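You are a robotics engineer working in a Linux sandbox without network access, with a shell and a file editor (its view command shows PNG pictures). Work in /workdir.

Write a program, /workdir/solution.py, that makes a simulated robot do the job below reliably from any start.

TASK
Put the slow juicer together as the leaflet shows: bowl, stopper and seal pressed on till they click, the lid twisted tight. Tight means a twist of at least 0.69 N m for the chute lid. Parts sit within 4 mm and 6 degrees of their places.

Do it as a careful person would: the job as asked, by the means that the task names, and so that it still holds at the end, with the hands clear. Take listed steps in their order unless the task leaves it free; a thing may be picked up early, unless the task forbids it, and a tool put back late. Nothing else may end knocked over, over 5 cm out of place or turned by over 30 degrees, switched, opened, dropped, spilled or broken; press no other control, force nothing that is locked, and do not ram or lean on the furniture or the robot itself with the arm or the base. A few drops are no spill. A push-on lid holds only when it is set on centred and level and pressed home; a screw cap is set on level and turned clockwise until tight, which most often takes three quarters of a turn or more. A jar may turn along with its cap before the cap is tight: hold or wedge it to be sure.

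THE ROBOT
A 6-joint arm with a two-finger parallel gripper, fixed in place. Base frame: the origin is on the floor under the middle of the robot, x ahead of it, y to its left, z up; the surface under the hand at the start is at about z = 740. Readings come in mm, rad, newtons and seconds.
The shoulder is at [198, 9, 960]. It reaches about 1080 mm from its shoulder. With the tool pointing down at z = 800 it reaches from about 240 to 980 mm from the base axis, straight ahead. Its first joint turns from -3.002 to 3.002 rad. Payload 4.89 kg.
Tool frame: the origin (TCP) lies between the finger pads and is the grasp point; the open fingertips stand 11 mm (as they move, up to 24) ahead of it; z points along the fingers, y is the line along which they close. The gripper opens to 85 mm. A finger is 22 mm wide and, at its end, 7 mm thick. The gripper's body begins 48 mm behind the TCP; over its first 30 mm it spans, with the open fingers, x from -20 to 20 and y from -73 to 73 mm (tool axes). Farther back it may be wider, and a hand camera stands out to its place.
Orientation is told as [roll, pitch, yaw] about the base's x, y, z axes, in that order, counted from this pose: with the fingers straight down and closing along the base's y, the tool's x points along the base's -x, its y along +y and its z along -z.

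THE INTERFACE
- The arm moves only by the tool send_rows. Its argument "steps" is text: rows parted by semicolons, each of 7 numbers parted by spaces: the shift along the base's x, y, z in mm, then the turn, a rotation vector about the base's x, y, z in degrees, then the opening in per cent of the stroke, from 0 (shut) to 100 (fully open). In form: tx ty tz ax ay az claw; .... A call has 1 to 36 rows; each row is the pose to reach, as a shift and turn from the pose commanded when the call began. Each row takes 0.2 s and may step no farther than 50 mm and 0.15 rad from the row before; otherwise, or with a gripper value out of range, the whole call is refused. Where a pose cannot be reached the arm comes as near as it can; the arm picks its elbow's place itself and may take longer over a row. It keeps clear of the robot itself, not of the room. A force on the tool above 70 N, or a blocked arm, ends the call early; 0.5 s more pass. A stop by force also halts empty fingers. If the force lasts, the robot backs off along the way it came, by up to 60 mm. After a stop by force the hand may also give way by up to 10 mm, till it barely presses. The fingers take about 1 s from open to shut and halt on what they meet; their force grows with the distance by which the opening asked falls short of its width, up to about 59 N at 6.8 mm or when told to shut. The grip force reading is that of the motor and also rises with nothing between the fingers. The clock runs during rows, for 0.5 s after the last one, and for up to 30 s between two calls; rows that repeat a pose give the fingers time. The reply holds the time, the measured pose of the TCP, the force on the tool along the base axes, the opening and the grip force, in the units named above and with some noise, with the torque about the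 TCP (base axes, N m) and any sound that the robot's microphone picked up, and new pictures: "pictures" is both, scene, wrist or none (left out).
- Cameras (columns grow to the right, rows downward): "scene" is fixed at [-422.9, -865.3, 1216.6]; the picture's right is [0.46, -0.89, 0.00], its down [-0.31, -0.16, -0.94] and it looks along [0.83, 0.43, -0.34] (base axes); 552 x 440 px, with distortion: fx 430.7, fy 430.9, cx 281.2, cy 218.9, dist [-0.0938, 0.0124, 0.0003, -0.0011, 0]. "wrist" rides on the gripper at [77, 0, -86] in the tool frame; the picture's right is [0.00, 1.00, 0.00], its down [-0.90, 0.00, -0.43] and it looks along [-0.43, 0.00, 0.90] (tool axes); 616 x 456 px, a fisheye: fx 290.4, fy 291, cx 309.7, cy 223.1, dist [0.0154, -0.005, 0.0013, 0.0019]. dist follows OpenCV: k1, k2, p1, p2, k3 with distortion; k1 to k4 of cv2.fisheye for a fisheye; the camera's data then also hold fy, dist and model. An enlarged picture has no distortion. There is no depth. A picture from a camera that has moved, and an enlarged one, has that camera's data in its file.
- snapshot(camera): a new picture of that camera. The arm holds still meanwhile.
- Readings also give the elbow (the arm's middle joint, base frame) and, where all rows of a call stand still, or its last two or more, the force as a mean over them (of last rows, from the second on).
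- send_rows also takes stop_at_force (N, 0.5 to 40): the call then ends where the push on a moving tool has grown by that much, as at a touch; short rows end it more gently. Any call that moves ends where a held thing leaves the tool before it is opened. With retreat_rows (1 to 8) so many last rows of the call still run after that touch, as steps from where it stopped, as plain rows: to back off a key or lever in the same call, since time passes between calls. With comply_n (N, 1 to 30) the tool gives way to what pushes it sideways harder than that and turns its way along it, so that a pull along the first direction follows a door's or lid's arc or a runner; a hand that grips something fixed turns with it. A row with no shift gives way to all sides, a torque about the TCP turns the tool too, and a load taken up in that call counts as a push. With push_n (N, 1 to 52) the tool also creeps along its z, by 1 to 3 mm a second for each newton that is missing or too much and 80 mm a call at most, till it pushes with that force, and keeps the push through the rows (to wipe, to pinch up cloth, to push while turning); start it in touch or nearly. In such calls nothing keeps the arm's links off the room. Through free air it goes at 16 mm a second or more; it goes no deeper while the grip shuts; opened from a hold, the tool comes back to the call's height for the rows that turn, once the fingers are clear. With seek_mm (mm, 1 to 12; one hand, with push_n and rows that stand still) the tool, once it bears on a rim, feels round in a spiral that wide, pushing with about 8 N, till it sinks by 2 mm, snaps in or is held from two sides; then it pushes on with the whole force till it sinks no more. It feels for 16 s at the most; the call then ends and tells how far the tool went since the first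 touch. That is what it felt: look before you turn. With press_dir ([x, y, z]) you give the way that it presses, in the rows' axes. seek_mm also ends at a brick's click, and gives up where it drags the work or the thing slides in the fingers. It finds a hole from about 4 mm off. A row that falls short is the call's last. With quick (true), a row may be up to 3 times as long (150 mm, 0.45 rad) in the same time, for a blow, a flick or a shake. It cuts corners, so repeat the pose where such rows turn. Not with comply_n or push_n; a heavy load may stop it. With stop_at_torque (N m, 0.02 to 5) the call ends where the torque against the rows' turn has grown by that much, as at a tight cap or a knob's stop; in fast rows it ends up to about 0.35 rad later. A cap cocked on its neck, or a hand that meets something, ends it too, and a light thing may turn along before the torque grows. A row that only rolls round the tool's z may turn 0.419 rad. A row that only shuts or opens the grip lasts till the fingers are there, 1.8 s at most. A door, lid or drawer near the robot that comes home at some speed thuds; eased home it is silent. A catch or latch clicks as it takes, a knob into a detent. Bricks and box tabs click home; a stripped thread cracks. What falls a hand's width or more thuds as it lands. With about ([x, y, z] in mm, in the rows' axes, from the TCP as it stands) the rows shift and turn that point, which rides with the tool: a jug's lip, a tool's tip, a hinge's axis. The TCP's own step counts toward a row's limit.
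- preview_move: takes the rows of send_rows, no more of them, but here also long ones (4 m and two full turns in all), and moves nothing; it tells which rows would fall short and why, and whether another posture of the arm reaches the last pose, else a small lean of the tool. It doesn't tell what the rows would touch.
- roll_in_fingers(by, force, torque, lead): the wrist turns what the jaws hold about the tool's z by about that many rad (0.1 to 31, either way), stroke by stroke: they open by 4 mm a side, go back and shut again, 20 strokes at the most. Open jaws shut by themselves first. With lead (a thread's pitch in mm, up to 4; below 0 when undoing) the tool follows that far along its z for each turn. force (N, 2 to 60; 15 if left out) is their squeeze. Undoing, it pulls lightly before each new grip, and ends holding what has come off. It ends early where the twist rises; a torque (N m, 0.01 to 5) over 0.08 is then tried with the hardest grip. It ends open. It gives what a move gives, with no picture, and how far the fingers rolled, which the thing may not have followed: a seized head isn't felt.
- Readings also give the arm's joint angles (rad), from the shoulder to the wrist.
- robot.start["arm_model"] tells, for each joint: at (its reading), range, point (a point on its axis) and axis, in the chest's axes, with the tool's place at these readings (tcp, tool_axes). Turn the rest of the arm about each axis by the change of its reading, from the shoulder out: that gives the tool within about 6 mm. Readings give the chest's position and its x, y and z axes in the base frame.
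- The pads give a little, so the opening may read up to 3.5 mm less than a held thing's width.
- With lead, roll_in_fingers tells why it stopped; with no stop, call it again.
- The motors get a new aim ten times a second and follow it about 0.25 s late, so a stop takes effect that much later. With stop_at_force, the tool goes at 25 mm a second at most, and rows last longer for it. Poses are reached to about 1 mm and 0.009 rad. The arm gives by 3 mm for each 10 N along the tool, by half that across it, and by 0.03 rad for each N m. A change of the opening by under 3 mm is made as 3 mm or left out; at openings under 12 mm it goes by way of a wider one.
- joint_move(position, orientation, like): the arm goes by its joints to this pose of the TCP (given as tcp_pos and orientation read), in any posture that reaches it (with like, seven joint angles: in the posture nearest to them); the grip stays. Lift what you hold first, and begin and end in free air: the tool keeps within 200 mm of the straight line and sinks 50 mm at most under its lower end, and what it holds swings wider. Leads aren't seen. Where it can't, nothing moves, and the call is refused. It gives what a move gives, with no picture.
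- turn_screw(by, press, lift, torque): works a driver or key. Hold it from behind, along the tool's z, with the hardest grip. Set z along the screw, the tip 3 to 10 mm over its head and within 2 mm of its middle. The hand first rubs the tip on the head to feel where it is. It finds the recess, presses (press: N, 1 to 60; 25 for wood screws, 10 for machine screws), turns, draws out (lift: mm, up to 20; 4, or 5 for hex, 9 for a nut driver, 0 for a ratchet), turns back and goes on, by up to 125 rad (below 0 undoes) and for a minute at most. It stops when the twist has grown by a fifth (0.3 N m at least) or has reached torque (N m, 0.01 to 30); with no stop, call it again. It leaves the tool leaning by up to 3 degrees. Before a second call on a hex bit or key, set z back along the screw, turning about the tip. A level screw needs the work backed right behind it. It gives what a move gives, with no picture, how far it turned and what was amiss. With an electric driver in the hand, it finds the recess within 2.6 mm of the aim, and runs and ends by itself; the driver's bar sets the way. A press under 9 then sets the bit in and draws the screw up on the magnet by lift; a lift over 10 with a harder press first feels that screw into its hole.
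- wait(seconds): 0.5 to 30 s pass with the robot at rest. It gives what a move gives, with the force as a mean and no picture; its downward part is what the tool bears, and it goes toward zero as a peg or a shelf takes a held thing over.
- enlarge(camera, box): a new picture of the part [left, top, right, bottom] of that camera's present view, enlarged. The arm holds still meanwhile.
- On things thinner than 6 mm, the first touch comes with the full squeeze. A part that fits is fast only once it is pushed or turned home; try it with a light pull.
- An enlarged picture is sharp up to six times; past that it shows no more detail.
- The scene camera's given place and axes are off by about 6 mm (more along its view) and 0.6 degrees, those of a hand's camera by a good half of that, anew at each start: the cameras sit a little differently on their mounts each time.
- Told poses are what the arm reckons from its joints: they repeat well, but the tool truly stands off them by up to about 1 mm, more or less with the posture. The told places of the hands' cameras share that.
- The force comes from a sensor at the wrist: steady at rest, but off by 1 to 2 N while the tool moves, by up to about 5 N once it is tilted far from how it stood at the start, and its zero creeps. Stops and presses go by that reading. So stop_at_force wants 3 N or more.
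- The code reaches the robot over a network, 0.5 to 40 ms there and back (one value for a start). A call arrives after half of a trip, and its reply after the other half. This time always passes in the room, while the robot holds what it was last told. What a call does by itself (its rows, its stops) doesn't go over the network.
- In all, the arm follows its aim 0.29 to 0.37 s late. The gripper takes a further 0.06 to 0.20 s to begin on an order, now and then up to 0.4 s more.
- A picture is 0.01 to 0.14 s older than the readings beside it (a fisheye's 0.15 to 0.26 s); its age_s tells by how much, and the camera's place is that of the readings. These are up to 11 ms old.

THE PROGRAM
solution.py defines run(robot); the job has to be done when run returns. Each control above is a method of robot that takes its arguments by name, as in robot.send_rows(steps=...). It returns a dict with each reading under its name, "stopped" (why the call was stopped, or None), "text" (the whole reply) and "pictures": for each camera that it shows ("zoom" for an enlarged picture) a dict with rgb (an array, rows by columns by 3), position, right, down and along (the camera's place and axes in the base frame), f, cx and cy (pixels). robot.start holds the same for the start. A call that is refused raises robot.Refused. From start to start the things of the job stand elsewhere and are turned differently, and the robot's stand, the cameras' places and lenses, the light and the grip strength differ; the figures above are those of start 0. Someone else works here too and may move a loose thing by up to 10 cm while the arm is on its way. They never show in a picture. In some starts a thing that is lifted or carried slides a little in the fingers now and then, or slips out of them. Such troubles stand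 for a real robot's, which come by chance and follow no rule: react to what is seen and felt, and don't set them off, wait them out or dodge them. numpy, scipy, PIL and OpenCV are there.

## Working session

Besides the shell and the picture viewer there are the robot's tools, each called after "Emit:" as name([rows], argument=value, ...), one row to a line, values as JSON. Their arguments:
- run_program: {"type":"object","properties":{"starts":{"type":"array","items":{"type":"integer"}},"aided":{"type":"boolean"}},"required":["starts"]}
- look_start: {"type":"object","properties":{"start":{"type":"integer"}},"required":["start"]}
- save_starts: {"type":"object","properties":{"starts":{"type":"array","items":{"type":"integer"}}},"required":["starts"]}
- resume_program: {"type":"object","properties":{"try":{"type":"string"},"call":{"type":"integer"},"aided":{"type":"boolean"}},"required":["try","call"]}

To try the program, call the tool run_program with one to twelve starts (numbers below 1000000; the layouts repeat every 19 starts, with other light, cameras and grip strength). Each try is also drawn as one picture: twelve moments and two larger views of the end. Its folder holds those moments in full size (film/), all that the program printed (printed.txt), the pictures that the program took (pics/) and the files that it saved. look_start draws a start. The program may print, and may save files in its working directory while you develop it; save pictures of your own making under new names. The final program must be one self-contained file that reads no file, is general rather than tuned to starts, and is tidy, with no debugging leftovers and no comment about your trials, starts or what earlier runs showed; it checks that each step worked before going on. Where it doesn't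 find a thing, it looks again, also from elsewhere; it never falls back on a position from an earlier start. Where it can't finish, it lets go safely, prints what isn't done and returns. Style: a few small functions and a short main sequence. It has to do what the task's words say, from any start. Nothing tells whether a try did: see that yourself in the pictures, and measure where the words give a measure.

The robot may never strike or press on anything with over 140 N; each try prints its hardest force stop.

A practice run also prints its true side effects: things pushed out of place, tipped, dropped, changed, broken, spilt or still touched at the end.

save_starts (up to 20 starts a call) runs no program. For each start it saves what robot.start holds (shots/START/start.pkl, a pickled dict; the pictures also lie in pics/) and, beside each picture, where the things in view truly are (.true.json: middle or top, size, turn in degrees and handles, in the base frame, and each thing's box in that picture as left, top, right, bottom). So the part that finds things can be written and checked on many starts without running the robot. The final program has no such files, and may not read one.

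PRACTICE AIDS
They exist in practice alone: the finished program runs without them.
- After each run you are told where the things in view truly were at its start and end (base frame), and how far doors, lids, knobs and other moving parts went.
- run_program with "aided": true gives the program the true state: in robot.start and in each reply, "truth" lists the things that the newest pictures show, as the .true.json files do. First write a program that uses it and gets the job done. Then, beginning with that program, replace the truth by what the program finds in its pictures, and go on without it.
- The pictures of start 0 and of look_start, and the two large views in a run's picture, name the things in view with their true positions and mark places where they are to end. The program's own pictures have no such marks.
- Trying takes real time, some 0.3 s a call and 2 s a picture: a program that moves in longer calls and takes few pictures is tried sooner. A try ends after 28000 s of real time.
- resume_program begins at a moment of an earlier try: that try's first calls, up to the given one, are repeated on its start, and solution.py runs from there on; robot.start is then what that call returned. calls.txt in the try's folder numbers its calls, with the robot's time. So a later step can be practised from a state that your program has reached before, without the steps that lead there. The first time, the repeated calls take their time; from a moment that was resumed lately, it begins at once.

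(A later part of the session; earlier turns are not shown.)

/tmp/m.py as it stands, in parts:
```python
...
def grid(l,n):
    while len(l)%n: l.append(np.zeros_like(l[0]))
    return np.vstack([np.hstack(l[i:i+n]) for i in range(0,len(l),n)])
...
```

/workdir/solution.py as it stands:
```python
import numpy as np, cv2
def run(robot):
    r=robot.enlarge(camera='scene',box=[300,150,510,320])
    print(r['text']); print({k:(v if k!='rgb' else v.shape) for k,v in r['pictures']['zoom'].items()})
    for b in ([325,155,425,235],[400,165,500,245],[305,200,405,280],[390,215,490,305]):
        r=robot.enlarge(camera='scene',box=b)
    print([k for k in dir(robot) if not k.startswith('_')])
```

```bash
cd /workdir; find runs/004_start4 -type f; cat runs/004_start4/calls.txt; cat > /tmp/t.py <<'E'
import json,glob,numpy as np
for i in [2,3,4,5,6,7,8,9,12,15,17,18]:
    T={}
    for c in ['scene','wrist']:
        try:
            for t in json.load(open(f'shots/{i}/pics/000_{c}.true.json'))['things']: T[t['name']]=t
        except Exception as e: print(i,c,'none')
    print(i,' '.join(f"{n.split()[-1]}:{t['centre'][0]:.0f},{t['centre'][1]:.0f}r{np.hypot(*t['centre'][:2]):.0f}" for n,t in sorted(T.items())), T.get('juicer motor',{}).get('yaw'))
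    if i in(3,4): print({n:(t['size'],t['tilt'],t['foot_top_z']) for n,t in T.items()})
E
python3 /tmp/t.py
```

```text
runs/004_start4/film/01_0s.png
runs/004_start4/film/11_0s.png
runs/004_start4/film/09_0s.png
runs/004_start4/film/03_0s.png
runs/004_start4/film/06_0s.png
runs/004_start4/film/02_0s.png
runs/004_start4/film/00_0s.png
runs/004_start4/film/04_0s.png
runs/004_start4/film/10_0s.png
runs/004_start4/film/08_0s.png
runs/004_start4/film/07_0s.png
runs/004_start4/film/05_0s.png
runs/004_start4/calls.txt
runs/004_start4/solution.py
runs/004_start4/printed.txt
runs/004_start4/pics/004_zoom.png
runs/004_start4/pics/000_scene.png
runs/004_start4/pics/003_zoom.json
runs/004_start4/pics/005_zoom.png
runs/004_start4/pics/002_zoom.json
runs/004_start4/pics/000_wrist.json
runs/004_start4/pics/000_scene.json
runs/004_start4/pics/000_wrist.png
runs/004_start4/pics/001_zoom.png
runs/004_start4/pics/001_zoom.json
runs/004_start4/pics/004_zoom.json
runs/004_start4/pics/003_zoom.png
runs/004_start4/pics/002_zoom.png
runs/004_start4/pics/005_zoom.json
runs/004_start4/film.png
1 0.0 s enlarge
2 0.1 s enlarge
3 0.1 s enlarge
4 0.2 s enlarge
5 0.2 s enlarge
2 auger:476,-358r596 lid:891,-522r1033 sieve:266,-562r622 hopper:659,-614r901 beaker:171,-641r663 bowl:703,-339r780 motor:502,-544r740 cup:539,-252r595 pusher:580,-710r917 seal:393,-411r569 stopper:317,-442r544 basket:437,-795r907 frame:268,-738r785 -135.0
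3 auger:664,54r666 lid:1038,241r1066 sieve:619,-221r657 hopper:947,-28r947 beaker:603,-381r713 bowl:832,220r861 cup:652,267r705 pusher:942,-172r958 seal:576,82r582 stopper:690,-128r702 basket:897,-278r939 frame:727,-362r812 None
{'juice beaker': ([68.0, 66.0, 70.0], 0, [740.0, 810.0]), 'pulp cup': ([68.0, 66.0, 70.0], 0, [740.0, 810.0]), 'froth sieve': ([70.0, 68.0, 28.0], 0, [740.0, 768.0]), 'wiper frame': ([104.0, 101.0, 60.0], 0, [740.0, 800.0]), 'strainer basket': ([90.0, 88.0, 73.0], 0, [740.0, 813.0]), 'auger': ([49.0, 57.0, 60.0], 0, [740.0, 800.0]), 'hopper': ([92.0, 92.0, 44.0], 0, [740.0, 784.0]), 'pusher': ([47.0, 47.0, 90.0], 0, [740.0, 830.0]), 'juicer bowl': ([196.0, 112.0, 52.0], 0, [740.0, 792.0]), 'spout stopper': ([22.0, 22.0, 28.0], 180, [740.0, 768.0]), 'shaft seal': ([48.0, 48.0, 14.0], 0, [740.0, 754.0]), 'chute lid': ([120.0, 120.0, 98.0], 0, [740.0, 838.0])}
4 auger:536,-295r612 lid:935,-543r1081 sieve:384,-466r604 hopper:704,-566r903 beaker:271,-563r625 bowl:726,-289r781 cup:646,-120r657 pusher:595,-656r886 seal:332,-394r515 stopper:420,-386r570 basket:481,-760r899 frame:409,-635r755 None
{'juice beaker': ([68.0, 66.0, 70.0], 0, [740.0, 810.0]), 'pulp cup': ([68.0, 66.0, 70.0], 0, [740.0, 810.0]), 'froth sieve': ([70.0, 68.0, 28.0], 0, [740.0, 768.0]), 'wiper frame': ([104.0, 101.0, 60.0], 0, [740.0, 800.0]), 'strainer basket': ([90.0, 88.0, 73.0], 0, [740.0, 813.0]), 'auger': ([49.0, 57.0, 60.0], 0, [740.0, 800.0]), 'hopper': ([92.0, 92.0, 44.0], 0, [740.0, 784.0]), 'pusher': ([47.0, 47.0, 90.0], 0, [740.0, 830.0]), 'juicer bowl': ([196.0, 112.0, 52.0], 0, [740.0, 792.0]), 'spout stopper': ([22.0, 22.0, 28.0], 180, [740.0, 768.0]), 'shaft seal': ([48.0, 48.0, 14.0], 0, [740.0, 754.0]), 'chute lid': ([120.0, 120.0, 98.0], 0, [740.0, 838.0])}
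5 auger:553,-267r614 lid:940,-544r1086 sieve:322,-407r519 hopper:727,-509r887 beaker:276,-543r609 bowl:775,-292r828 motor:573,-474r744 cup:630,-194r659 pusher:656,-606r893 seal:480,-423r640 stopper:415,-575r709 basket:503,-737r892 frame:346,-697r778 -135.0
6 auger:441,-447r628 lid:800,-524r956 sieve:300,-551r627 hopper:611,-659r899 beaker:227,-620r660 bowl:716,-310r780 motor:502,-544r740 cup:637,-394r749 pusher:422,-759r868 seal:517,-361r631 stopper:359,-478r598 basket:354,-879r948 frame:267,-762r807 -135.0
7 auger:519,-357r630 lid:861,-541r1017 sieve:314,-518r606 hopper:656,-597r887 beaker:189,-607r636 bowl:724,-367r812 cup:591,-215r629 pusher:561,-658r865 seal:444,-401r598 stopper:386,-450r593 basket:479,-782r917 frame:282,-732r784 None
8 auger:434,-224r488 lid:938,-398r1019 sieve:339,-324r469 hopper:697,-437r823 beaker:194,-462r501 bowl:757,-231r791 cup:649,-87r655 pusher:544,-523r755 seal:523,-175r552 stopper:380,-263r462 basket:470,-621r779 frame:357,-515r627 None
9 auger:311,-368r482 lid:733,-565r925 lid:-74,-944r947 sieve:93,-512r520 sieve:-74,-944r947 hopper:452,-580r735 beaker:19,-614r614 bowl:573,-295r644 motor:361,-474r596 cup:419,-179r456 pusher:316,-689r758 tray:42,-827r828 seal:324,-262r417 stopper:172,-487r516 basket:268,-786r830 frame:192,-651r679 -135.0
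12 auger:454,-336r565 lid:864,-434r967 sieve:250,-475r537 hopper:698,-501r859 beaker:190,-552r584 bowl:697,-286r753 cup:593,-124r606 pusher:529,-619r814 seal:374,-291r474 stopper:320,-372r491 basket:426,-736r850 frame:289,-667r727 None
15 auger:525,-280r595 lid:893,-423r988 sieve:289,-357r459 hopper:754,-520r916 beaker:274,-497r568 bowl:762,-261r805 cup:565,-202r600 pusher:575,-603r833 seal:482,-339r589 stopper:435,-382r579 basket:406,-732r837 frame:356,-604r701 None
17 auger:379,-324r499 lid:757,-446r879 sieve:251,-483r544 hopper:581,-551r801 beaker:112,-499r511 bowl:620,-271r677 motor:431,-474r641 cup:476,-154r500 pusher:481,-612r778 seal:416,-692r807 stopper:339,-425r544 basket:320,-783r846 frame:221,-659r695 -135.0
18 auger:492,-220r539 lid:855,-376r934 lid:67,-873r876 sieve:112,-529r541 sieve:67,-873r876 hopper:674,-429r799 beaker:297,-403r501 bowl:693,-212r725 cartridge:67,-873r876 cup:538,-115r550 pusher:520,-587r784 seal:447,-155r473 stopper:356,-277r451 basket:407,-690r801 frame:260,-579r635 None
```

View /workdir/runs/004_start4/pics/001_zoom.png

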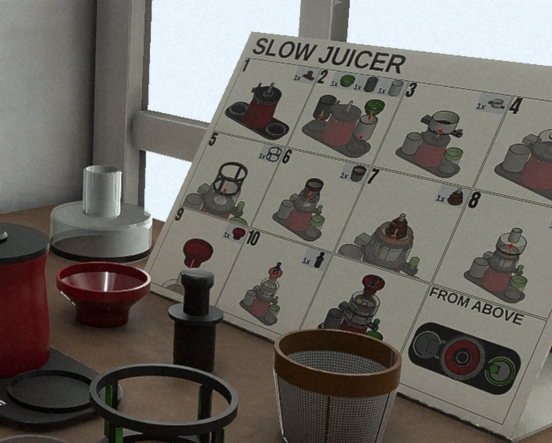

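```bash
cd /workdir; mkdir -p dev; cat > dev/base.py <<'E'
import numpy as np, cv2, pickle
from scipy.spatial.transform import Rotation as Rot
R0=np.diag([-1.,1.,-1.])
def rz(deg): return Rot.from_euler('z',deg,degrees=True).as_matrix()
def ry(deg): return Rot.from_euler('y',deg,degrees=True).as_matrix()
def rx(deg): return Rot.from_euler('x',deg,degrees=True).as_matrix()
def down(yaw,pitch=0,roll=0): return rz(yaw)@ry(pitch)@rx(roll)@R0
class Arm:
    def __init__(s,robot):
        s.r=robot; s.last=robot.start; s.grip=min(100,robot.start['width']/0.85); s.sync(); s.log=[]
        s.truth={}; s.note(robot.start)
    def note(s,r):
        for t in r.get('truth',[]) or []: s.truth[t['name']]=t
    def sync(s):
        s.p=np.array(s.last['tcp_pos'],float); s.R=s.mR()
    def mR(s): return Rot.from_euler('xyz',s.last['orientation']).as_matrix()@R0
    def go(s,p=None,R=None,grip=None,step=40,turn=8,hold=0,show=False,**kw):
        p=s.p if p is None else np.array(p,float); R=s.R if R is None else R
        if grip is not None: s.grip=grip
        while True:
            d=p-s.p; w=Rot.from_matrix(R@s.R.T).as_rotvec(degrees=True)
            n=max(1,int(np.ceil(max(np.linalg.norm(d)/step,np.linalg.norm(w)/turn))))
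            m=min(n,36-hold)
            fr=[(i+1)/n for i in range(m)]+([1]*hold if m==n else [])
            rows=';'.join(' '.join(f'{v:.3f}' for v in [*(d*f),*(w*f),s.grip]) for f in fr)
            s.last=s.r.send_rows(steps=rows,**kw); s.note(s.last)
            s.p=s.p+d*fr[-1]; s.R=Rot.from_rotvec(w*fr[-1],degrees=True).as_matrix()@s.R
            if show or s.last['stopped']: print('>>',p.round(1),kw,'|',s.last['text'].replace('\n',' | ')[:700])
            if s.last['stopped']: s.sync(); break
            if m==n: break
        return s.last
    def snap(s,cam='wrist'):
        r=s.r.snapshot(camera=cam); s.note(r); return r['pictures'][cam]
    def zoom(s,box,cam='wrist'):
        r=s.r.enlarge(camera=cam,box=[int(b) for b in box]); s.note(r); return r['pictures']['zoom']
def project(c,P):
    P=np.asarray(P,float)-np.asarray(c['position'])
    x,y,z=P@np.asarray(c['right']),P@np.asarray(c['down']),P@np.asarray(c['along'])
    m=c.get('model'); fy=c.get('fy',c['f'])
    if m=='fisheye':
        r=np.hypot(x,y)+1e-9; t=np.arctan2(r,z); k=c['dist']
        td=t*(1+k[0]*t**2+k[1]*t**4+k[2]*t**6+k[3]*t**8); u,v=x/r*td,y/r*td
    else:
        u,v=x/z,y/z
        if m=='radial':
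            k1,k2,p1,p2,k3=c['dist']; r2=u*u+v*v; g=1+k1*r2+k2*r2**2+k3*r2**3
            u,v=u*g+2*p1*u*v+p2*(r2+2*u*u),v*g+p1*(r2+2*v*v)+2*p2*u*v
    return np.stack([c['f']*u+c['cx'],fy*v+c['cy']],-1)
CAM=np.array([77.,0,-86]); CAL=np.array([-0.431,0,0.902])
def view_pose(target,dist,yaw,pitch=0):
    R=down(yaw,pitch); return np.array(target)-R@(CAM+CAL*dist),R
def zoom_at(a,P,half,cam):
    c=project(cam,P); h=cam['f']*half/np.linalg.norm(np.array(P)-cam['position'])
    return a.zoom([max(0,c[0]-h*1.35),max(0,c[1]-h),min(615,c[0]+h*1.35),min(455,c[1]+h)])
E
cat > dev/e1.py <<'E'
def run(robot):
    a=Arm(robot)
    print(robot.start['truth'][0])
    a.go([520,-480,1050],down(-45,-30),show=True,pictures='both')
    a.go([600,-600,1000],down(-45,-25),show=True,pictures='both')
    for y in range(0,3):
        for x in range(0,3):
            a.zoom([150+x*110,60+y*85,150+x*110+120,60+y*85+90])
E
cat dev/base.py dev/e1.py > solution.py
```

```text
(no output)
```

Emit:
run_program(starts=[2], aided=true)

```text
start 2: the program ran to its end; ended at 4 s after 11 calls; force stops 0; side effects: none; picture: runs/005_start2/film.png
truly, at the start (base frame, mm): juice beaker middle [171.0, -641.0, 775.0], turned 93.0 degrees; pulp cup middle [539.0, -252.0, 775.0], turned -158.0 degrees; froth sieve middle [266.0, -562.0, 754.0], turned -54.0 degrees; wiper frame middle [268.0, -738.0, 770.0], turned -13.0 degrees; strainer basket middle [437.0, -795.0, 776.0], turned -38.0 degrees; auger middle [476.0, -358.0, 770.0], turned -97.0 degrees; hopper middle [659.0, -614.0, 762.0], turned 95.0 degrees; pusher middle [580.0, -710.0, 785.0], turned 63.0 degrees; juicer bowl middle [703.0, -339.0, 766.0], turned -59.0 degrees; spout stopper middle [317.0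, -442.0, 754.0], turned 47.0 degrees; shaft seal middle [393.0, -411.0, 747.0], turned -3.0 degrees; chute lid middle [891.0, -522.0, 789.0], turned -10.0 degrees; juicer motor middle [502.0, -544.0, 821.0], turned -135.0 degrees
truly, at the end (base frame, mm): juice beaker middle [171.0, -641.0, 775.0], turned 93.0 degrees; pulp cup middle [539.0, -252.0, 775.0], turned -158.0 degrees; froth sieve middle [266.0, -562.0, 754.0], turned -54.0 degrees; wiper frame middle [268.0, -738.0, 770.0], turned -13.0 degrees; strainer basket middle [437.0, -795.0, 776.0], turned -38.0 degrees; auger middle [476.0, -358.0, 770.0], turned -97.0 degrees; hopper middle [659.0, -614.0, 762.0], turned 95.0 degrees; pusher middle [580.0, -710.0, 785.0], turned 63.0 degrees; juicer bowl middle [703.0, -339.0, 766.0], turned -59.0 degrees; spout stopper middle [317.0, -442.0, 754.0], turned 47.0 degrees; shaft seal middle [393.0, -411.0, 747.0], turned -3.0 degrees; chute lid middle [891.0, -522.0, 789.0], turned -10.0 degrees; juicer motor middle [502.0, -544.0, 821.0], turned -135.0 degrees; leaflet middle [671.0, -855.0, 873.0], turned -135.0 degrees
{'name': 'juice beaker', 'centre': [171.0, -641.0, 775.0], 'size': [68.0, 66.0, 70.0], 'yaw': 93.0, 'tilt': 0, 'foot_top_z': [740.0, 810.0]}
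>> [ 520. -480. 1050.] {'pictures': 'both'} | t: 2.0 | tcp_pos: [519.9, -479.9, 1050.1] | orientation: [-0.002, -0.522, -0.785] | contact_force: [-0.2, 0.1, 0.5] | ft_torque: [0.0, 0.01, -0.03] | width: 85.2 | finger_force: 0.0 | joint angles: [-1.059, 0.199, 0.0, 1.806, 2.513, 1.438, -0.239] | elbow: [107.2, -70.3, 1377.0] | joints allow a turn about the tool's z of: [3.142, -2.793] | chest position: [0.1, -0.2, 960.0] | chest axes: [[1.0, -0.0001, 0.0], [0.0001, 1.0, 0.0], [0.0, 0.0, 1.0]]
>> [ 600. -600. 1000.] {'pictures': 'both'} | t: 3.5 | tcp_pos: [600.1, -599.5, 999.7] | orientation: [0.003, -0.434, -0.789] | contact_force: [-0.4, 0.2, -0.2] | ft_torque: [-0.03, -0.04, 0.0] | width: 85.2 | finger_force: 0.0 | joint angles: [-1.037, 0.583, 0.0, 1.346, 2.349, 1.464, -0.227] | elbow: [185.1, -198.1, 1314.9] | joints allow a turn about the tool's z of: [3.142, -2.793] | chest position: [0.1, -0.1, 960.0] | chest axes: [[1.0, 0.0, 0.0], [0.0, 1.0, 0.0], [0.0, 0.0, 1.0]]
```

```bash
cd /workdir; ls runs/005_start2/pics/*.png
```

```text
runs/005_start2/pics/000_scene.png
runs/005_start2/pics/000_wrist.png
runs/005_start2/pics/001_scene.png
runs/005_start2/pics/001_wrist.png
runs/005_start2/pics/002_scene.png
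runs/005_start2/pics/002_wrist.png
runs/005_start2/pics/003_zoom.png
runs/005_start2/pics/004_zoom.png
runs/005_start2/pics/005_zoom.png
runs/005_start2/pics/006_zoom.png
runs/005_start2/pics/007_zoom.png
runs/005_start2/pics/008_zoom.png
runs/005_start2/pics/009_zoom.png
runs/005_start2/pics/010_zoom.png
runs/005_start2/pics/011_zoom.png
```

View /workdir/runs/005_start2/pics/002_wrist.png

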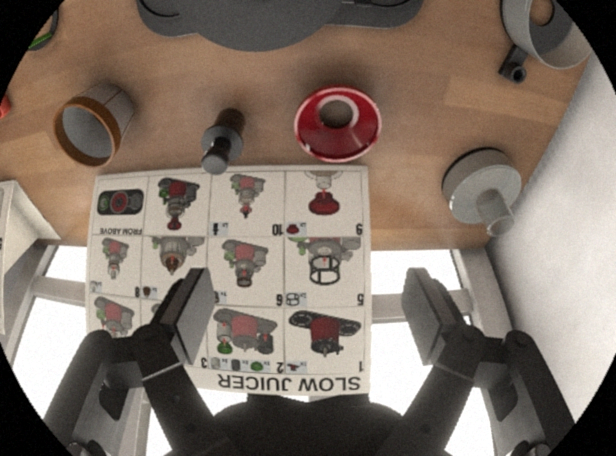

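```bash
cd /workdir; cat > dev/e1.py <<'E'
def run(robot):
    a=Arm(robot)
    a.go([520,-480,1080],down(-45,-30))
    a.go([570,-740,1080],down(-45,-45),show=True,pictures='wrist')
    T=a.truth
    print(T['leaflet'])
    L=np.array(T['leaflet']['centre']); cam=a.last['pictures']['wrist']
    u=np.array([-1,-1,0])/2**.5; n=np.array([1,-1,0])/2**.5
    v=n*0.5+np.array([0,0,0.866])
    for j in (1,0,-1):
        for i in (-1.5,-.5,.5,1.5):
            zoom_at(a,L+u*i*100+v*(j*88-10),55,cam)
E
cat dev/base.py dev/e1.py > solution.py
```

```text
(no output)
```

Emit:
run_program(starts=[2], aided=true)

```text
start 2: the program ran to its end; ended at 5 s after 14 calls; force stops 0; side effects: none; picture: runs/006_start2/film.png
truly, at the start (base frame, mm): juice beaker middle [171.0, -641.0, 775.0], turned 93.0 degrees; pulp cup middle [539.0, -252.0, 775.0], turned -158.0 degrees; froth sieve middle [266.0, -562.0, 754.0], turned -54.0 degrees; wiper frame middle [268.0, -738.0, 770.0], turned -13.0 degrees; strainer basket middle [437.0, -795.0, 776.0], turned -38.0 degrees; auger middle [476.0, -358.0, 770.0], turned -97.0 degrees; hopper middle [659.0, -614.0, 762.0], turned 95.0 degrees; pusher middle [580.0, -710.0, 785.0], turned 63.0 degrees; juicer bowl middle [703.0, -339.0, 766.0], turned -59.0 degrees; spout stopper middle [317.0, -442.0, 754.0], turned 47.0 degrees; shaft seal middle [393.0, -411.0, 747.0], turned -3.0 degrees; chute lid middle [891.0, -522.0, 789.0], turned -10.0 degrees; juicer motor middle [502.0, -544.0, 821.0], turned -135.0 degrees
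truly, at the end (base frame, mm): juice beaker middle [171.0, -641.0, 775.0], turned 93.0 degrees; pulp cup middle [539.0, -252.0, 775.0], turned -158.0 degrees; froth sieve middle [266.0, -562.0, 754.0], turned -54.0 degrees; wiper frame middle [268.0, -738.0, 770.0], turned -13.0 degrees; strainer basket middle [437.0, -795.0, 776.0], turned -38.0 degrees; auger middle [476.0, -358.0, 770.0], turned -97.0 degrees; hopper middle [659.0, -614.0, 762.0], turned 95.0 degrees; pusher middle [580.0, -710.0, 785.0], turned 63.0 degrees; juicer bowl middle [703.0, -339.0, 766.0], turned -59.0 degrees; spout stopper middle [317.0, -442.0, 754.0], turned 47.0 degrees; shaft seal middle [393.0, -411.0, 747.0], turned -3.0 degrees; chute lid middle [891.0, -522.0, 789.0], turned -10.0 degrees; leaflet middle [671.0, -855.0, 873.0], turned -135.0 degrees; juicer motor middle [502.0, -544.0, 821.0], turned -135.0 degrees
>> [ 570. -740. 1080.] {'pictures': 'wrist'} | t: 4.0 | tcp_pos: [569.8, -740.2, 1079.9] | orientation: [0.0, -0.782, -0.786] | contact_force: [-0.3, 0.3, 0.5] | ft_torque: [0.01, 0.04, -0.05] | width: 85.2 | finger_force: 0.1 | joint angles: [-1.194, 0.682, 0.0, 1.162, 2.583, 1.286, -0.298] | elbow: [165.0, -247.0, 1290.0] | joints allow a turn about the tool's z of: [3.316, -2.618] | chest position: [0.1, -0.2, 960.0] | chest axes: [[1.0, -0.0001, 0.0], [0.0001, 1.0, 0.0001], [0.0, -0.0001, 1.0]]
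{'name': 'leaflet', 'centre': [671.0, -855.0, 873.0], 'size': [420.0, 193.0, 265.0], 'yaw': -135.0, 'tilt': 0, 'foot_top_z': [740.0, 1005.0]}
```

```bash
cd /workdir; cat > dev/grid.py <<'E'
import sys,cv2,numpy as np
# grid.py out ncols width rot files...
out,n,w,rot=sys.argv[1],int(sys.argv[2]),int(sys.argv[3]),int(sys.argv[4]); l=[]
for f in sys.argv[5:]:
    a=cv2.imread(f)
    if rot: a=a[::-1,::-1]
    h=int(w*456/616); s=min(w/a.shape[1],h/a.shape[0]); a=cv2.resize(a,None,fx=s,fy=s,interpolation=cv2.INTER_AREA if s<1 else cv2.INTER_CUBIC)
    b=np.zeros((h,w,3),np.uint8); b[:min(h,a.shape[0]),:min(w,a.shape[1])]=a[:h,:w]; cv2.putText(b,f.split('/')[-1][:-4][:24],(4,14),0,.45,(0,255,255),1); l.append(b)
while len(l)%n: l.append(np.zeros_like(l[0]))
cv2.imwrite(out,np.vstack([np.hstack(l[i:i+n]) for i in range(0,len(l),n)]))
E
python3 dev/grid.py pics/g.png 4 480 1 $(for i in 02 03 04 05 06 07 08 09 10 11 12 13; do echo runs/006_start2/pics/0${i}_zoom.png; done)
```

```text
[ WARN:0@0.008] global loadsave.cpp:275 findDecoder imread_('runs/006_start2/pics/002_zoom.png'): can't open/read file: check file path/integrity
Traceback (most recent call last):
  File "/workdir/dev/grid.py", line 6, in <module>
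    if rot: a=a[::-1,::-1]
              ~^^^^^^^^^^^
TypeError: 'NoneType' object is not subscriptable
```

View /workdir/pics/g.png

```text
The path /workdir/pics/g.png does not exist. Please provide a valid path.
```

```bash
cd /workdir; ls runs/006_start2/pics/*.png | xargs -n1 basename | tr '\n' ' '; python3 dev/grid.py pics/g.png 4 480 1 runs/006_start2/pics/*_zoom.png
```

```text
000_scene.png 000_wrist.png 002_wrist.png 003_zoom.png 004_zoom.png 005_zoom.png 006_zoom.png 007_zoom.png 008_zoom.png 009_zoom.png 010_zoom.png 011_zoom.png 012_zoom.png 013_zoom.png 014_zoom.png 
```

View /workdir/pics/g.png

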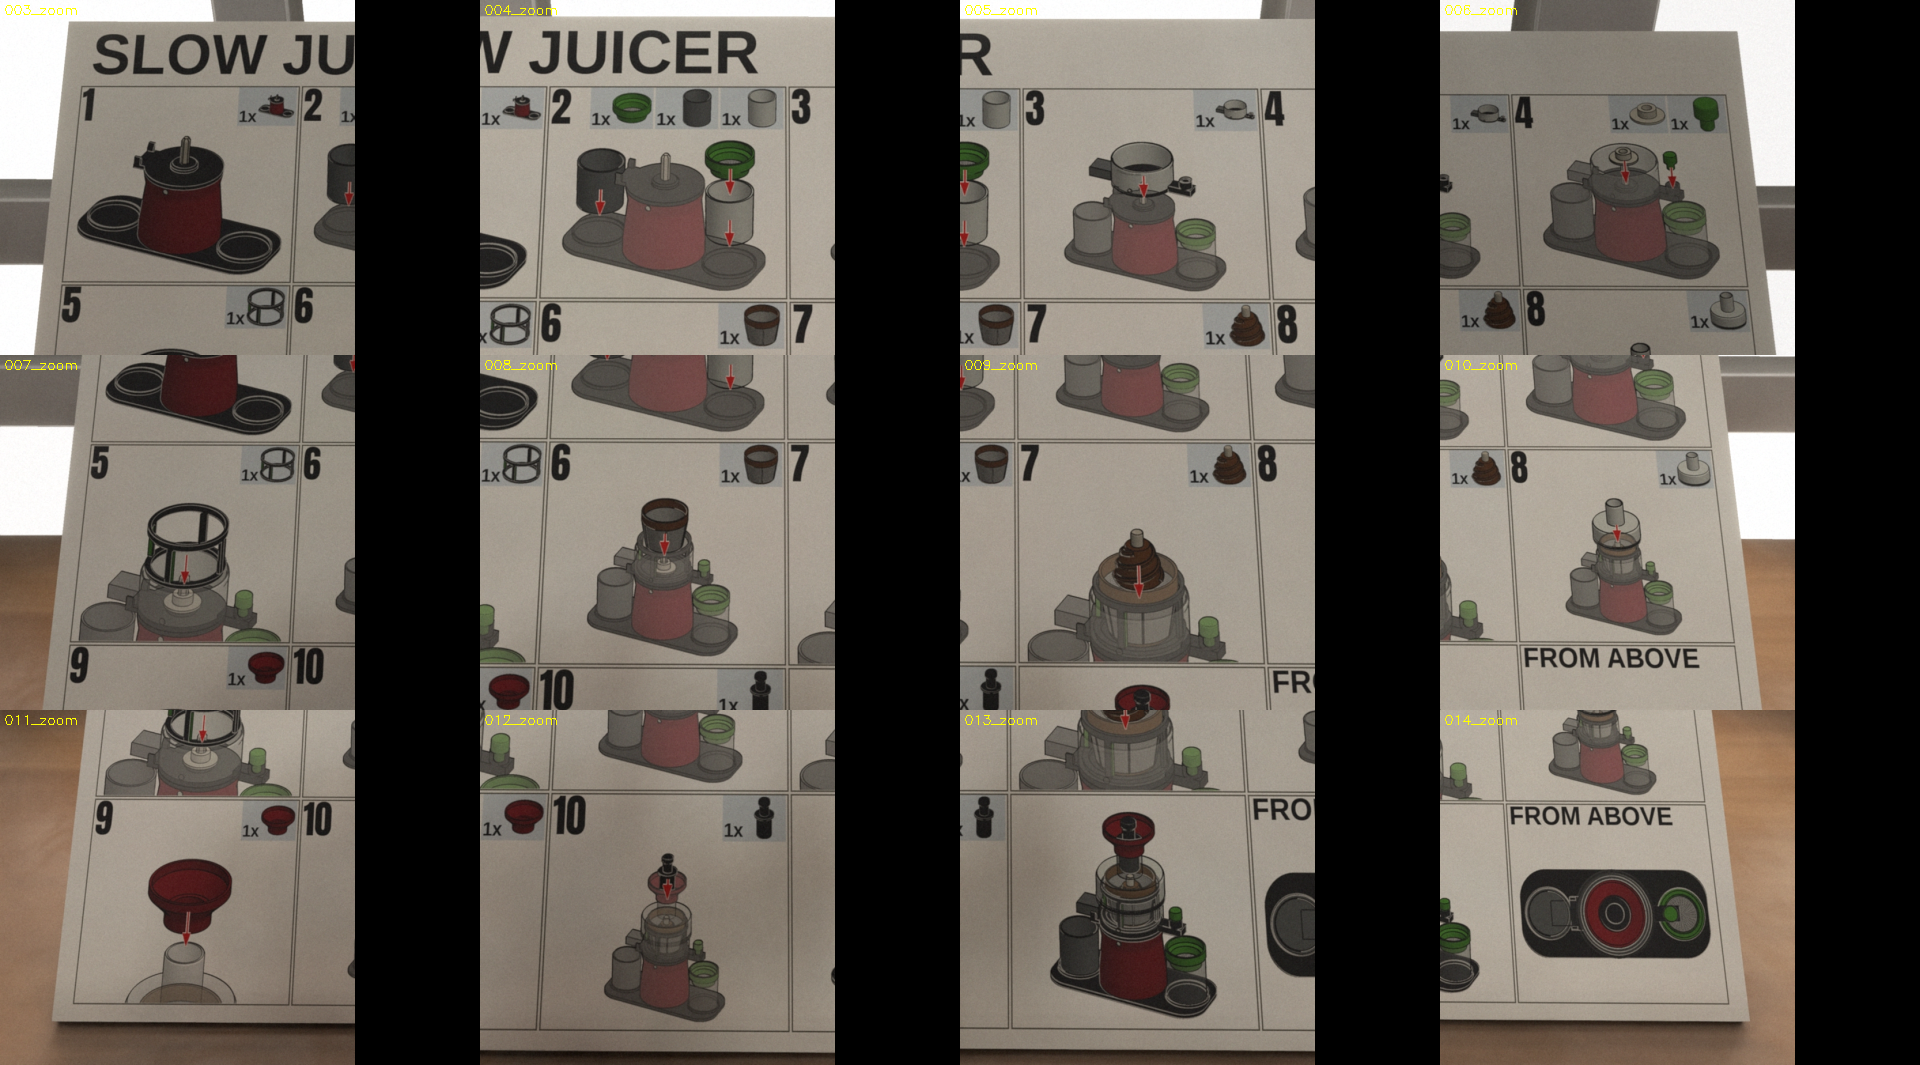

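```bash
cd /workdir; cat runs/006_start2/pics/002_wrist.json runs/006_start2/pics/003_zoom.json; echo; python3 -c "
import cv2;print(cv2.imread('runs/006_start2/pics/003_zoom.png').shape)"
cat > dev/e1.py <<'E'
def sq(a,P,half,cam):
    c=project(cam,P); h=cam['f']*half/np.linalg.norm(np.array(P)-cam['position'])
    return a.zoom([max(0,c[0]-h*1.1),max(0,c[1]-h),min(615,c[0]+h*1.1),min(455,c[1]+h)])
def run(robot):
    a=Arm(robot)
    T=dict(a.truth); out={}
    for n in ['pulp cup','auger','shaft seal','spout stopper','froth sieve','juice beaker','wiper frame','strainer basket','pusher','hopper','juicer bowl','chute lid','juicer motor']:
        t=T[n]; c=np.array(t['centre']); az=np.degrees(np.arctan2(c[1],c[0]))
        half=max(t['size'])/2*1.25+4
        R=down(az); camp=np.array([c[0],c[1],1080 if n!='juicer motor' else 1150])
        p=camp-R@CAM
        if np.hypot(*p[:2])>950: p[:2]*=950/np.hypot(*p[:2])
        a.go(p,R,hold=2,pictures='wrist'); w=a.last['pictures']['wrist']
        out[n,'top']=sq(a,c,half,w); out[n,'w']=w
        print(n,a.last['tcp_pos'],(a.p-a.last['tcp_pos']).round(1))
    a.go([497,-267,1150],down(0))
    w=a.snap('scene')
    for n,t in T.items():
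        c=project(w,t['centre']); h=w['f']*(max(t['size'])/2*1.25+4)/np.linalg.norm(np.array(t['centre'])-w['position'])
        out[n,'scene']=a.zoom([c[0]-h*1.1,c[1]-h,c[0]+h*1.1,c[1]+h],'scene')
    pickle.dump((T,out),open('parts.pkl','wb'))
E
cat dev/base.py dev/e1.py > solution.py
```

```text
{"position": [488.0, -659.2, 1086.6], "right": [0.7063, 0.7079, 0.0002], "down": [0.2379, -0.2377, 0.9418], "along": [0.6668, -0.6651, -0.3363], "f": 290.4, "cx": 309.7, "cy": 223.1, "fy": 291.0, "dist": [0.0154, -0.005, 0.0013, 0.0019], "model": "fisheye", "age_s": 0.228}{"position": [488.0, -659.3, 1086.4], "right": [0.7064, 0.7078, 0.0001], "down": [0.2373, -0.237, 0.9421], "along": [0.6669, -0.6655, -0.3354], "f": 1248.9, "cx": -241.3, "cy": 450.4, "age_s": 0.202}
(616, 616, 3)
```

Emit:
run_program(starts=[2], aided=true)

```text
start 2: the program ran to its end; ended at 28 s after 41 calls; force stops 0; side effects: none; picture: runs/007_start2/film.png
truly, at the start (base frame, mm): juice beaker middle [171.0, -641.0, 775.0], turned 93.0 degrees; pulp cup middle [539.0, -252.0, 775.0], turned -158.0 degrees; froth sieve middle [266.0, -562.0, 754.0], turned -54.0 degrees; wiper frame middle [268.0, -738.0, 770.0], turned -13.0 degrees; strainer basket middle [437.0, -795.0, 776.0], turned -38.0 degrees; auger middle [476.0, -358.0, 770.0], turned -97.0 degrees; hopper middle [659.0, -614.0, 762.0], turned 95.0 degrees; pusher middle [580.0, -710.0, 785.0], turned 63.0 degrees; juicer bowl middle [703.0, -339.0, 766.0], turned -59.0 degrees; spout stopper middle [317.0, -442.0, 754.0], turned 47.0 degrees; shaft seal middle [393.0, -411.0, 747.0], turned -3.0 degrees; chute lid middle [891.0, -522.0, 789.0], turned -10.0 degrees; juicer motor middle [502.0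, -544.0, 821.0], turned -135.0 degrees
truly, at the end (base frame, mm): juice beaker middle [171.0, -641.0, 775.0], turned 93.0 degrees; pulp cup middle [539.0, -252.0, 775.0], turned -158.0 degrees; froth sieve middle [266.0, -562.0, 754.0], turned -54.0 degrees; wiper frame middle [268.0, -738.0, 770.0], turned -13.0 degrees; strainer basket middle [437.0, -795.0, 776.0], turned -38.0 degrees; auger middle [476.0, -358.0, 770.0], turned -97.0 degrees; hopper middle [659.0, -614.0, 762.0], turned 95.0 degrees; pusher middle [580.0, -710.0, 785.0], turned 63.0 degrees; juicer bowl middle [703.0, -339.0, 766.0], turned -59.0 degrees; spout stopper middle [317.0, -442.0, 754.0], turned 47.0 degrees; shaft seal middle [393.0, -411.0, 747.0], turned -3.0 degrees; chute lid middle [891.0, -522.0, 789.0], turned -10.0 degrees
pulp cup [608.7, -284.8, 993.7] [0.1 0.2 0.3]
auger [537.6, -404.5, 993.6] [-0.1  0.2  0.4]
shaft seal [446.1, -466.7, 993.9] [0.1 0.  0.1]
spout stopper [361.8, -504.6, 993.9] [0.1 0.  0.1]
froth sieve [299.1, -631.7, 994.2] [-0.2  0.1 -0.2]
juice beaker [190.6, -715.1, 994.1] [ 0.2 -0.3 -0.1]
wiper frame [294.2, -810.3, 993.5] [ 0.1 -0.1  0.5]
strainer basket [380.7, -820.8, 993.3] [ 76.9 -11.7   0.7]
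pusher [524.7, -723.7, 993.1] [ 76.3 -12.    0.9]
hopper [618.6, -636.0, 993.2] [ 76.5 -11.6   0.8]
juicer bowl [695.1, -360.1, 993.0] [ 77.3 -12.3   1. ]
chute lid [742.2, -468.2, 992.8] [ 77.5 -12.    1.2]
juicer motor [477.3, -588.4, 1062.7] [ 76.9 -12.2   1.3]
```

```bash
cd /workdir; ls runs/007_start2; cat > /tmp/v.py <<'E'
import pickle,cv2,numpy as np,os
T,o=pickle.load(open('runs/007_start2/parts.pkl','rb'))
os.makedirs('/tmp/p',exist_ok=True)
for (n,k),c in o.items():
    cv2.imwrite(f"/tmp/p/{n.split()[-1]}_{k}.png",c['rgb'][:,:,::-1])
    if k=='top':print(n,c['rgb'].shape,c['f'])
names=[n for (n,k) in o if k=='top']
def g(k,out,w=400):
    l=[cv2.resize(o[n,k]['rgb'][:,:,::-1],(w,int(w/1.1)),interpolation=cv2.INTER_AREA) for n in names[:12]]
    cv2.imwrite(out,np.vstack([np.hstack(l[i:i+4]) for i in range(0,12,4)]))
g('top','pics/g1.png');g('scene','pics/g2.png')
E
python3 /tmp/v.py
```

```text
calls.txt
film
film.png
parts.pkl
pics
printed.txt
solution.py
pulp cup (616, 616, 3) 1542.2
auger (616, 616, 3) 1835.9
shaft seal (616, 616, 3) 2297.9
spout stopper (616, 616, 3) 2297.9
froth sieve (616, 616, 3) 1661.2
juice beaker (616, 616, 3) 1559.7
wiper frame (616, 616, 3) 1048.5
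strainer basket (616, 616, 3) 1338.6
pusher (616, 616, 3) 1343.8
hopper (616, 616, 3) 1404.0
juicer bowl (616, 616, 3) 575.4
chute lid (616, 616, 3) 1196.8
juicer motor (616, 616, 3) 334.8
```

View /workdir/pics/g1.png

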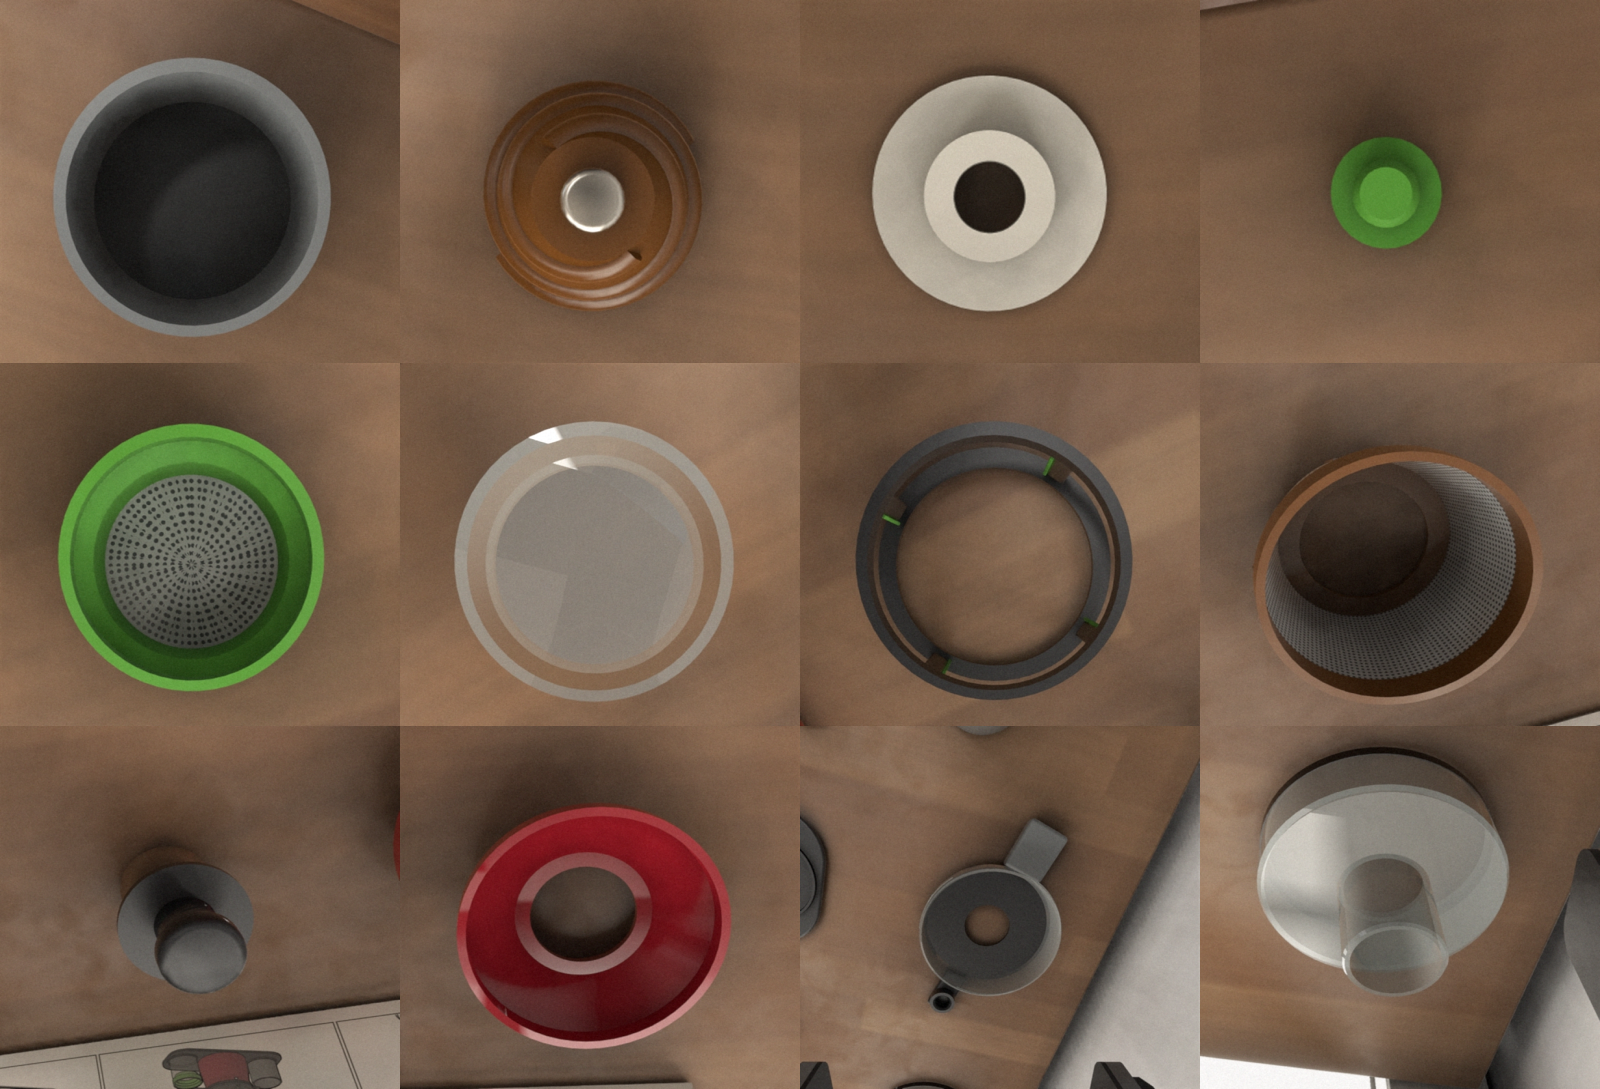

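View /workdir/pics/g2.png

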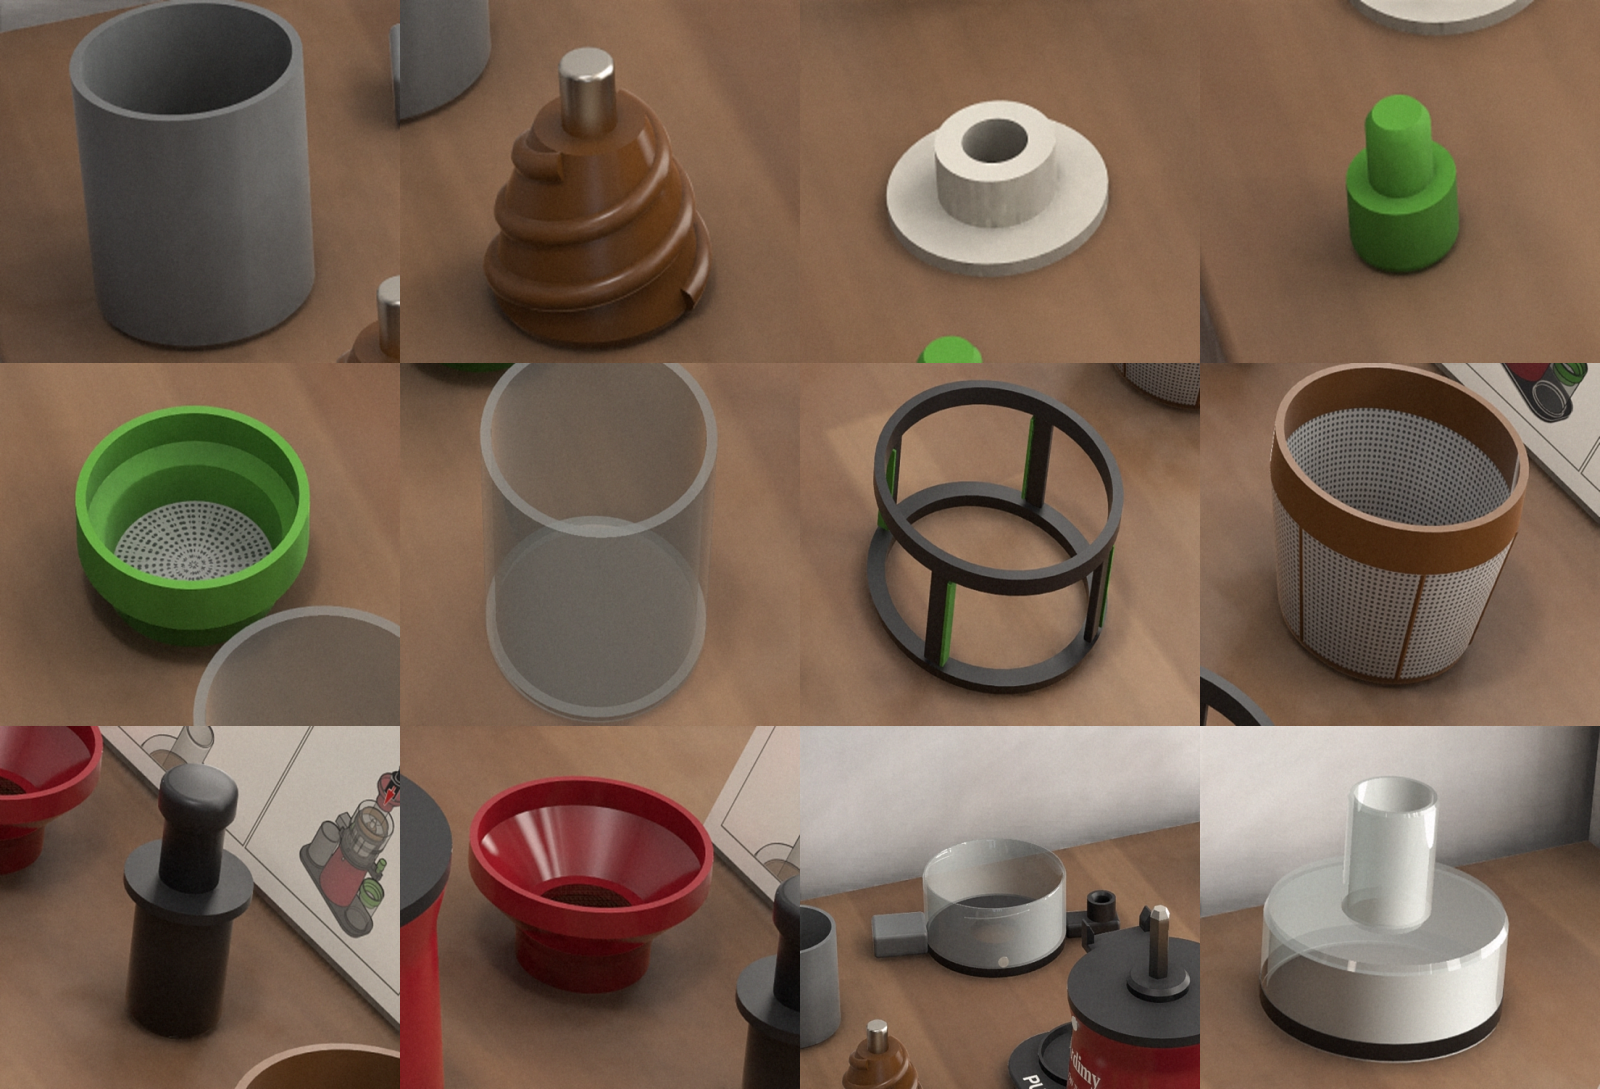

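```bash
cd /workdir; grep -ho '"spout stopper[^}]*' shots/*/pics/000_scene.true.json | grep -o '"tilt": [0-9]*' | sort | uniq -c;  grep -ho '"tilt": [0-9]*' shots/*/pics/000_scene.true.json | sort | uniq -c
python3 - <<'E'
import re
s=open('dev/base.py').read()
s=s.replace("            if s.last['stopped']: s.sync(); break","            if s.last['stopped'] or np.linalg.norm(s.p-s.last['tcp_pos'])>8: print('SHORT',s.last['text'][-300:]); s.sync(); break")
s+='''
def sq(a,P,half,cam,name='wrist'):
    c=project(cam,P); h=cam['f']*half/np.linalg.norm(np.array(P)-cam['position'])
    return a.zoom([max(0,c[0]-h),max(0,c[1]-h),min(615,c[0]+h),min(455,c[1]+h)],name)
'''
open('dev/base.py','w').write(s)
E
cat > dev/e1.py <<'E'
def look(a,out,key,c,half,yaw,elev,dist,pitch):
    R=down(yaw,pitch); d=rz(yaw)@np.array([np.cos(np.radians(elev)),0,-np.sin(np.radians(elev))])
    p=np.array(c)-d*dist-R@CAM
    if np.linalg.norm(p-a.p)>60:
        a.go([*a.p[:2],max(a.p[2],1030)]); a.go([*p[:2],max(p[2],1030)],R)
    a.go(p,R,hold=2,pictures='wrist'); w=a.last['pictures']['wrist']
    out[key]=sq(a,c,half,w); out[key+'_w']=w
def run(robot):
    a=Arm(robot)
    T=dict(a.truth); out={}
    M=np.array([502,-544,860.]); B=np.array([703,-339,766.])
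    look(a,out,'m_top',M,85,-45,90,220,0)
    look(a,out,'m_top2',M,85,45,90,220,0)
    look(a,out,'m_top3',M,85,-135,90,220,0)
    look(a,out,'m_top4',M,85,-90,60,220,0)
    look(a,out,'m_all',M-[0,0,110],160,-45,90,400,0)
    look(a,out,'m_side',M,85,-45,15,260,-25)
    look(a,out,'m_side2',M,85,-135,20,220,-20)
    look(a,out,'b_top',B,105,-45,90,280,0)
    look(a,out,'b_top2',B,105,31,90,280,0)
    look(a,out,'b_side',B,105,31,35,280,-10)
    look(a,out,'b_side2',B,105,-40,45,280,-10)
    look(a,out,'l_side',[891,-522,789],80,-20,35,280,-10)
    pickle.dump((T,out),open('parts.pkl','wb'))
E
cat dev/base.py dev/e1.py > solution.py
```

```text
     12 "tilt": 180
    143 "tilt": 0
     12 "tilt": 180
```

Emit:
run_program(starts=[2], aided=true)

```text
start 2: the program ran to its end; ended at 63 s after 48 calls; force stops 0; side effects: none; picture: runs/008_start2/film.png
truly, at the start (base frame, mm): juice beaker middle [171.0, -641.0, 775.0], turned 93.0 degrees; pulp cup middle [539.0, -252.0, 775.0], turned -158.0 degrees; froth sieve middle [266.0, -562.0, 754.0], turned -54.0 degrees; wiper frame middle [268.0, -738.0, 770.0], turned -13.0 degrees; strainer basket middle [437.0, -795.0, 776.0], turned -38.0 degrees; auger middle [476.0, -358.0, 770.0], turned -97.0 degrees; hopper middle [659.0, -614.0, 762.0], turned 95.0 degrees; pusher middle [580.0, -710.0, 785.0], turned 63.0 degrees; juicer bowl middle [703.0, -339.0, 766.0], turned -59.0 degrees; spout stopper middle [317.0, -442.0, 754.0], turned 47.0 degrees; shaft seal middle [393.0, -411.0, 747.0], turned -3.0 degrees; chute lid middle [891.0, -522.0, 789.0], turned -10.0 degrees; juicer motor middle [502.0, -544.0, 821.0], turned -135.0 degrees
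truly, at the end (base frame, mm): juice beaker middle [171.0, -641.0, 775.0], turned 93.0 degrees; pulp cup middle [539.0, -252.0, 775.0], turned -158.0 degrees; froth sieve middle [266.0, -562.0, 754.0], turned -54.0 degrees; wiper frame middle [268.0, -738.0, 770.0], turned -13.0 degrees; strainer basket middle [437.0, -795.0, 776.0], turned -38.0 degrees; auger middle [476.0, -358.0, 770.0], turned -97.0 degrees; hopper middle [659.0, -614.0, 762.0], turned 95.0 degrees; pusher middle [580.0, -710.0, 785.0], turned 63.0 degrees; juicer bowl middle [703.0, -339.0, 766.0], turned -59.0 degrees; spout stopper middle [317.0, -442.0, 754.0], turned 47.0 degrees; shaft seal middle [393.0, -411.0, 747.0], turned -3.0 degrees; chute lid middle [891.0, -522.0, 789.0], turned -10.0 degrees; juicer motor middle [502.0, -544.0, 821.0], turned -135.0 degrees; leaflet middle [671.0, -855.0, 873.0], turned -135.0 degrees
```

```bash
cd /workdir; cat > /tmp/v.py <<'E'
import pickle,cv2,numpy as np,os
T,o=pickle.load(open('runs/008_start2/parts.pkl','rb'))
l=[]
for k in ['m_top','m_all','m_side','m_side2','b_top','b_side']:
    a=o[k]['rgb'][::-1,::-1,::-1]; a=(255*(a/255.)**0.7).astype(np.uint8); l.append(cv2.resize(a,(560,560)))
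cv2.imwrite('pics/g.png',np.vstack([np.hstack(l[:3]),np.hstack(l[3:])]))
E
python3 /tmp/v.py
```

```text
(no output)
```

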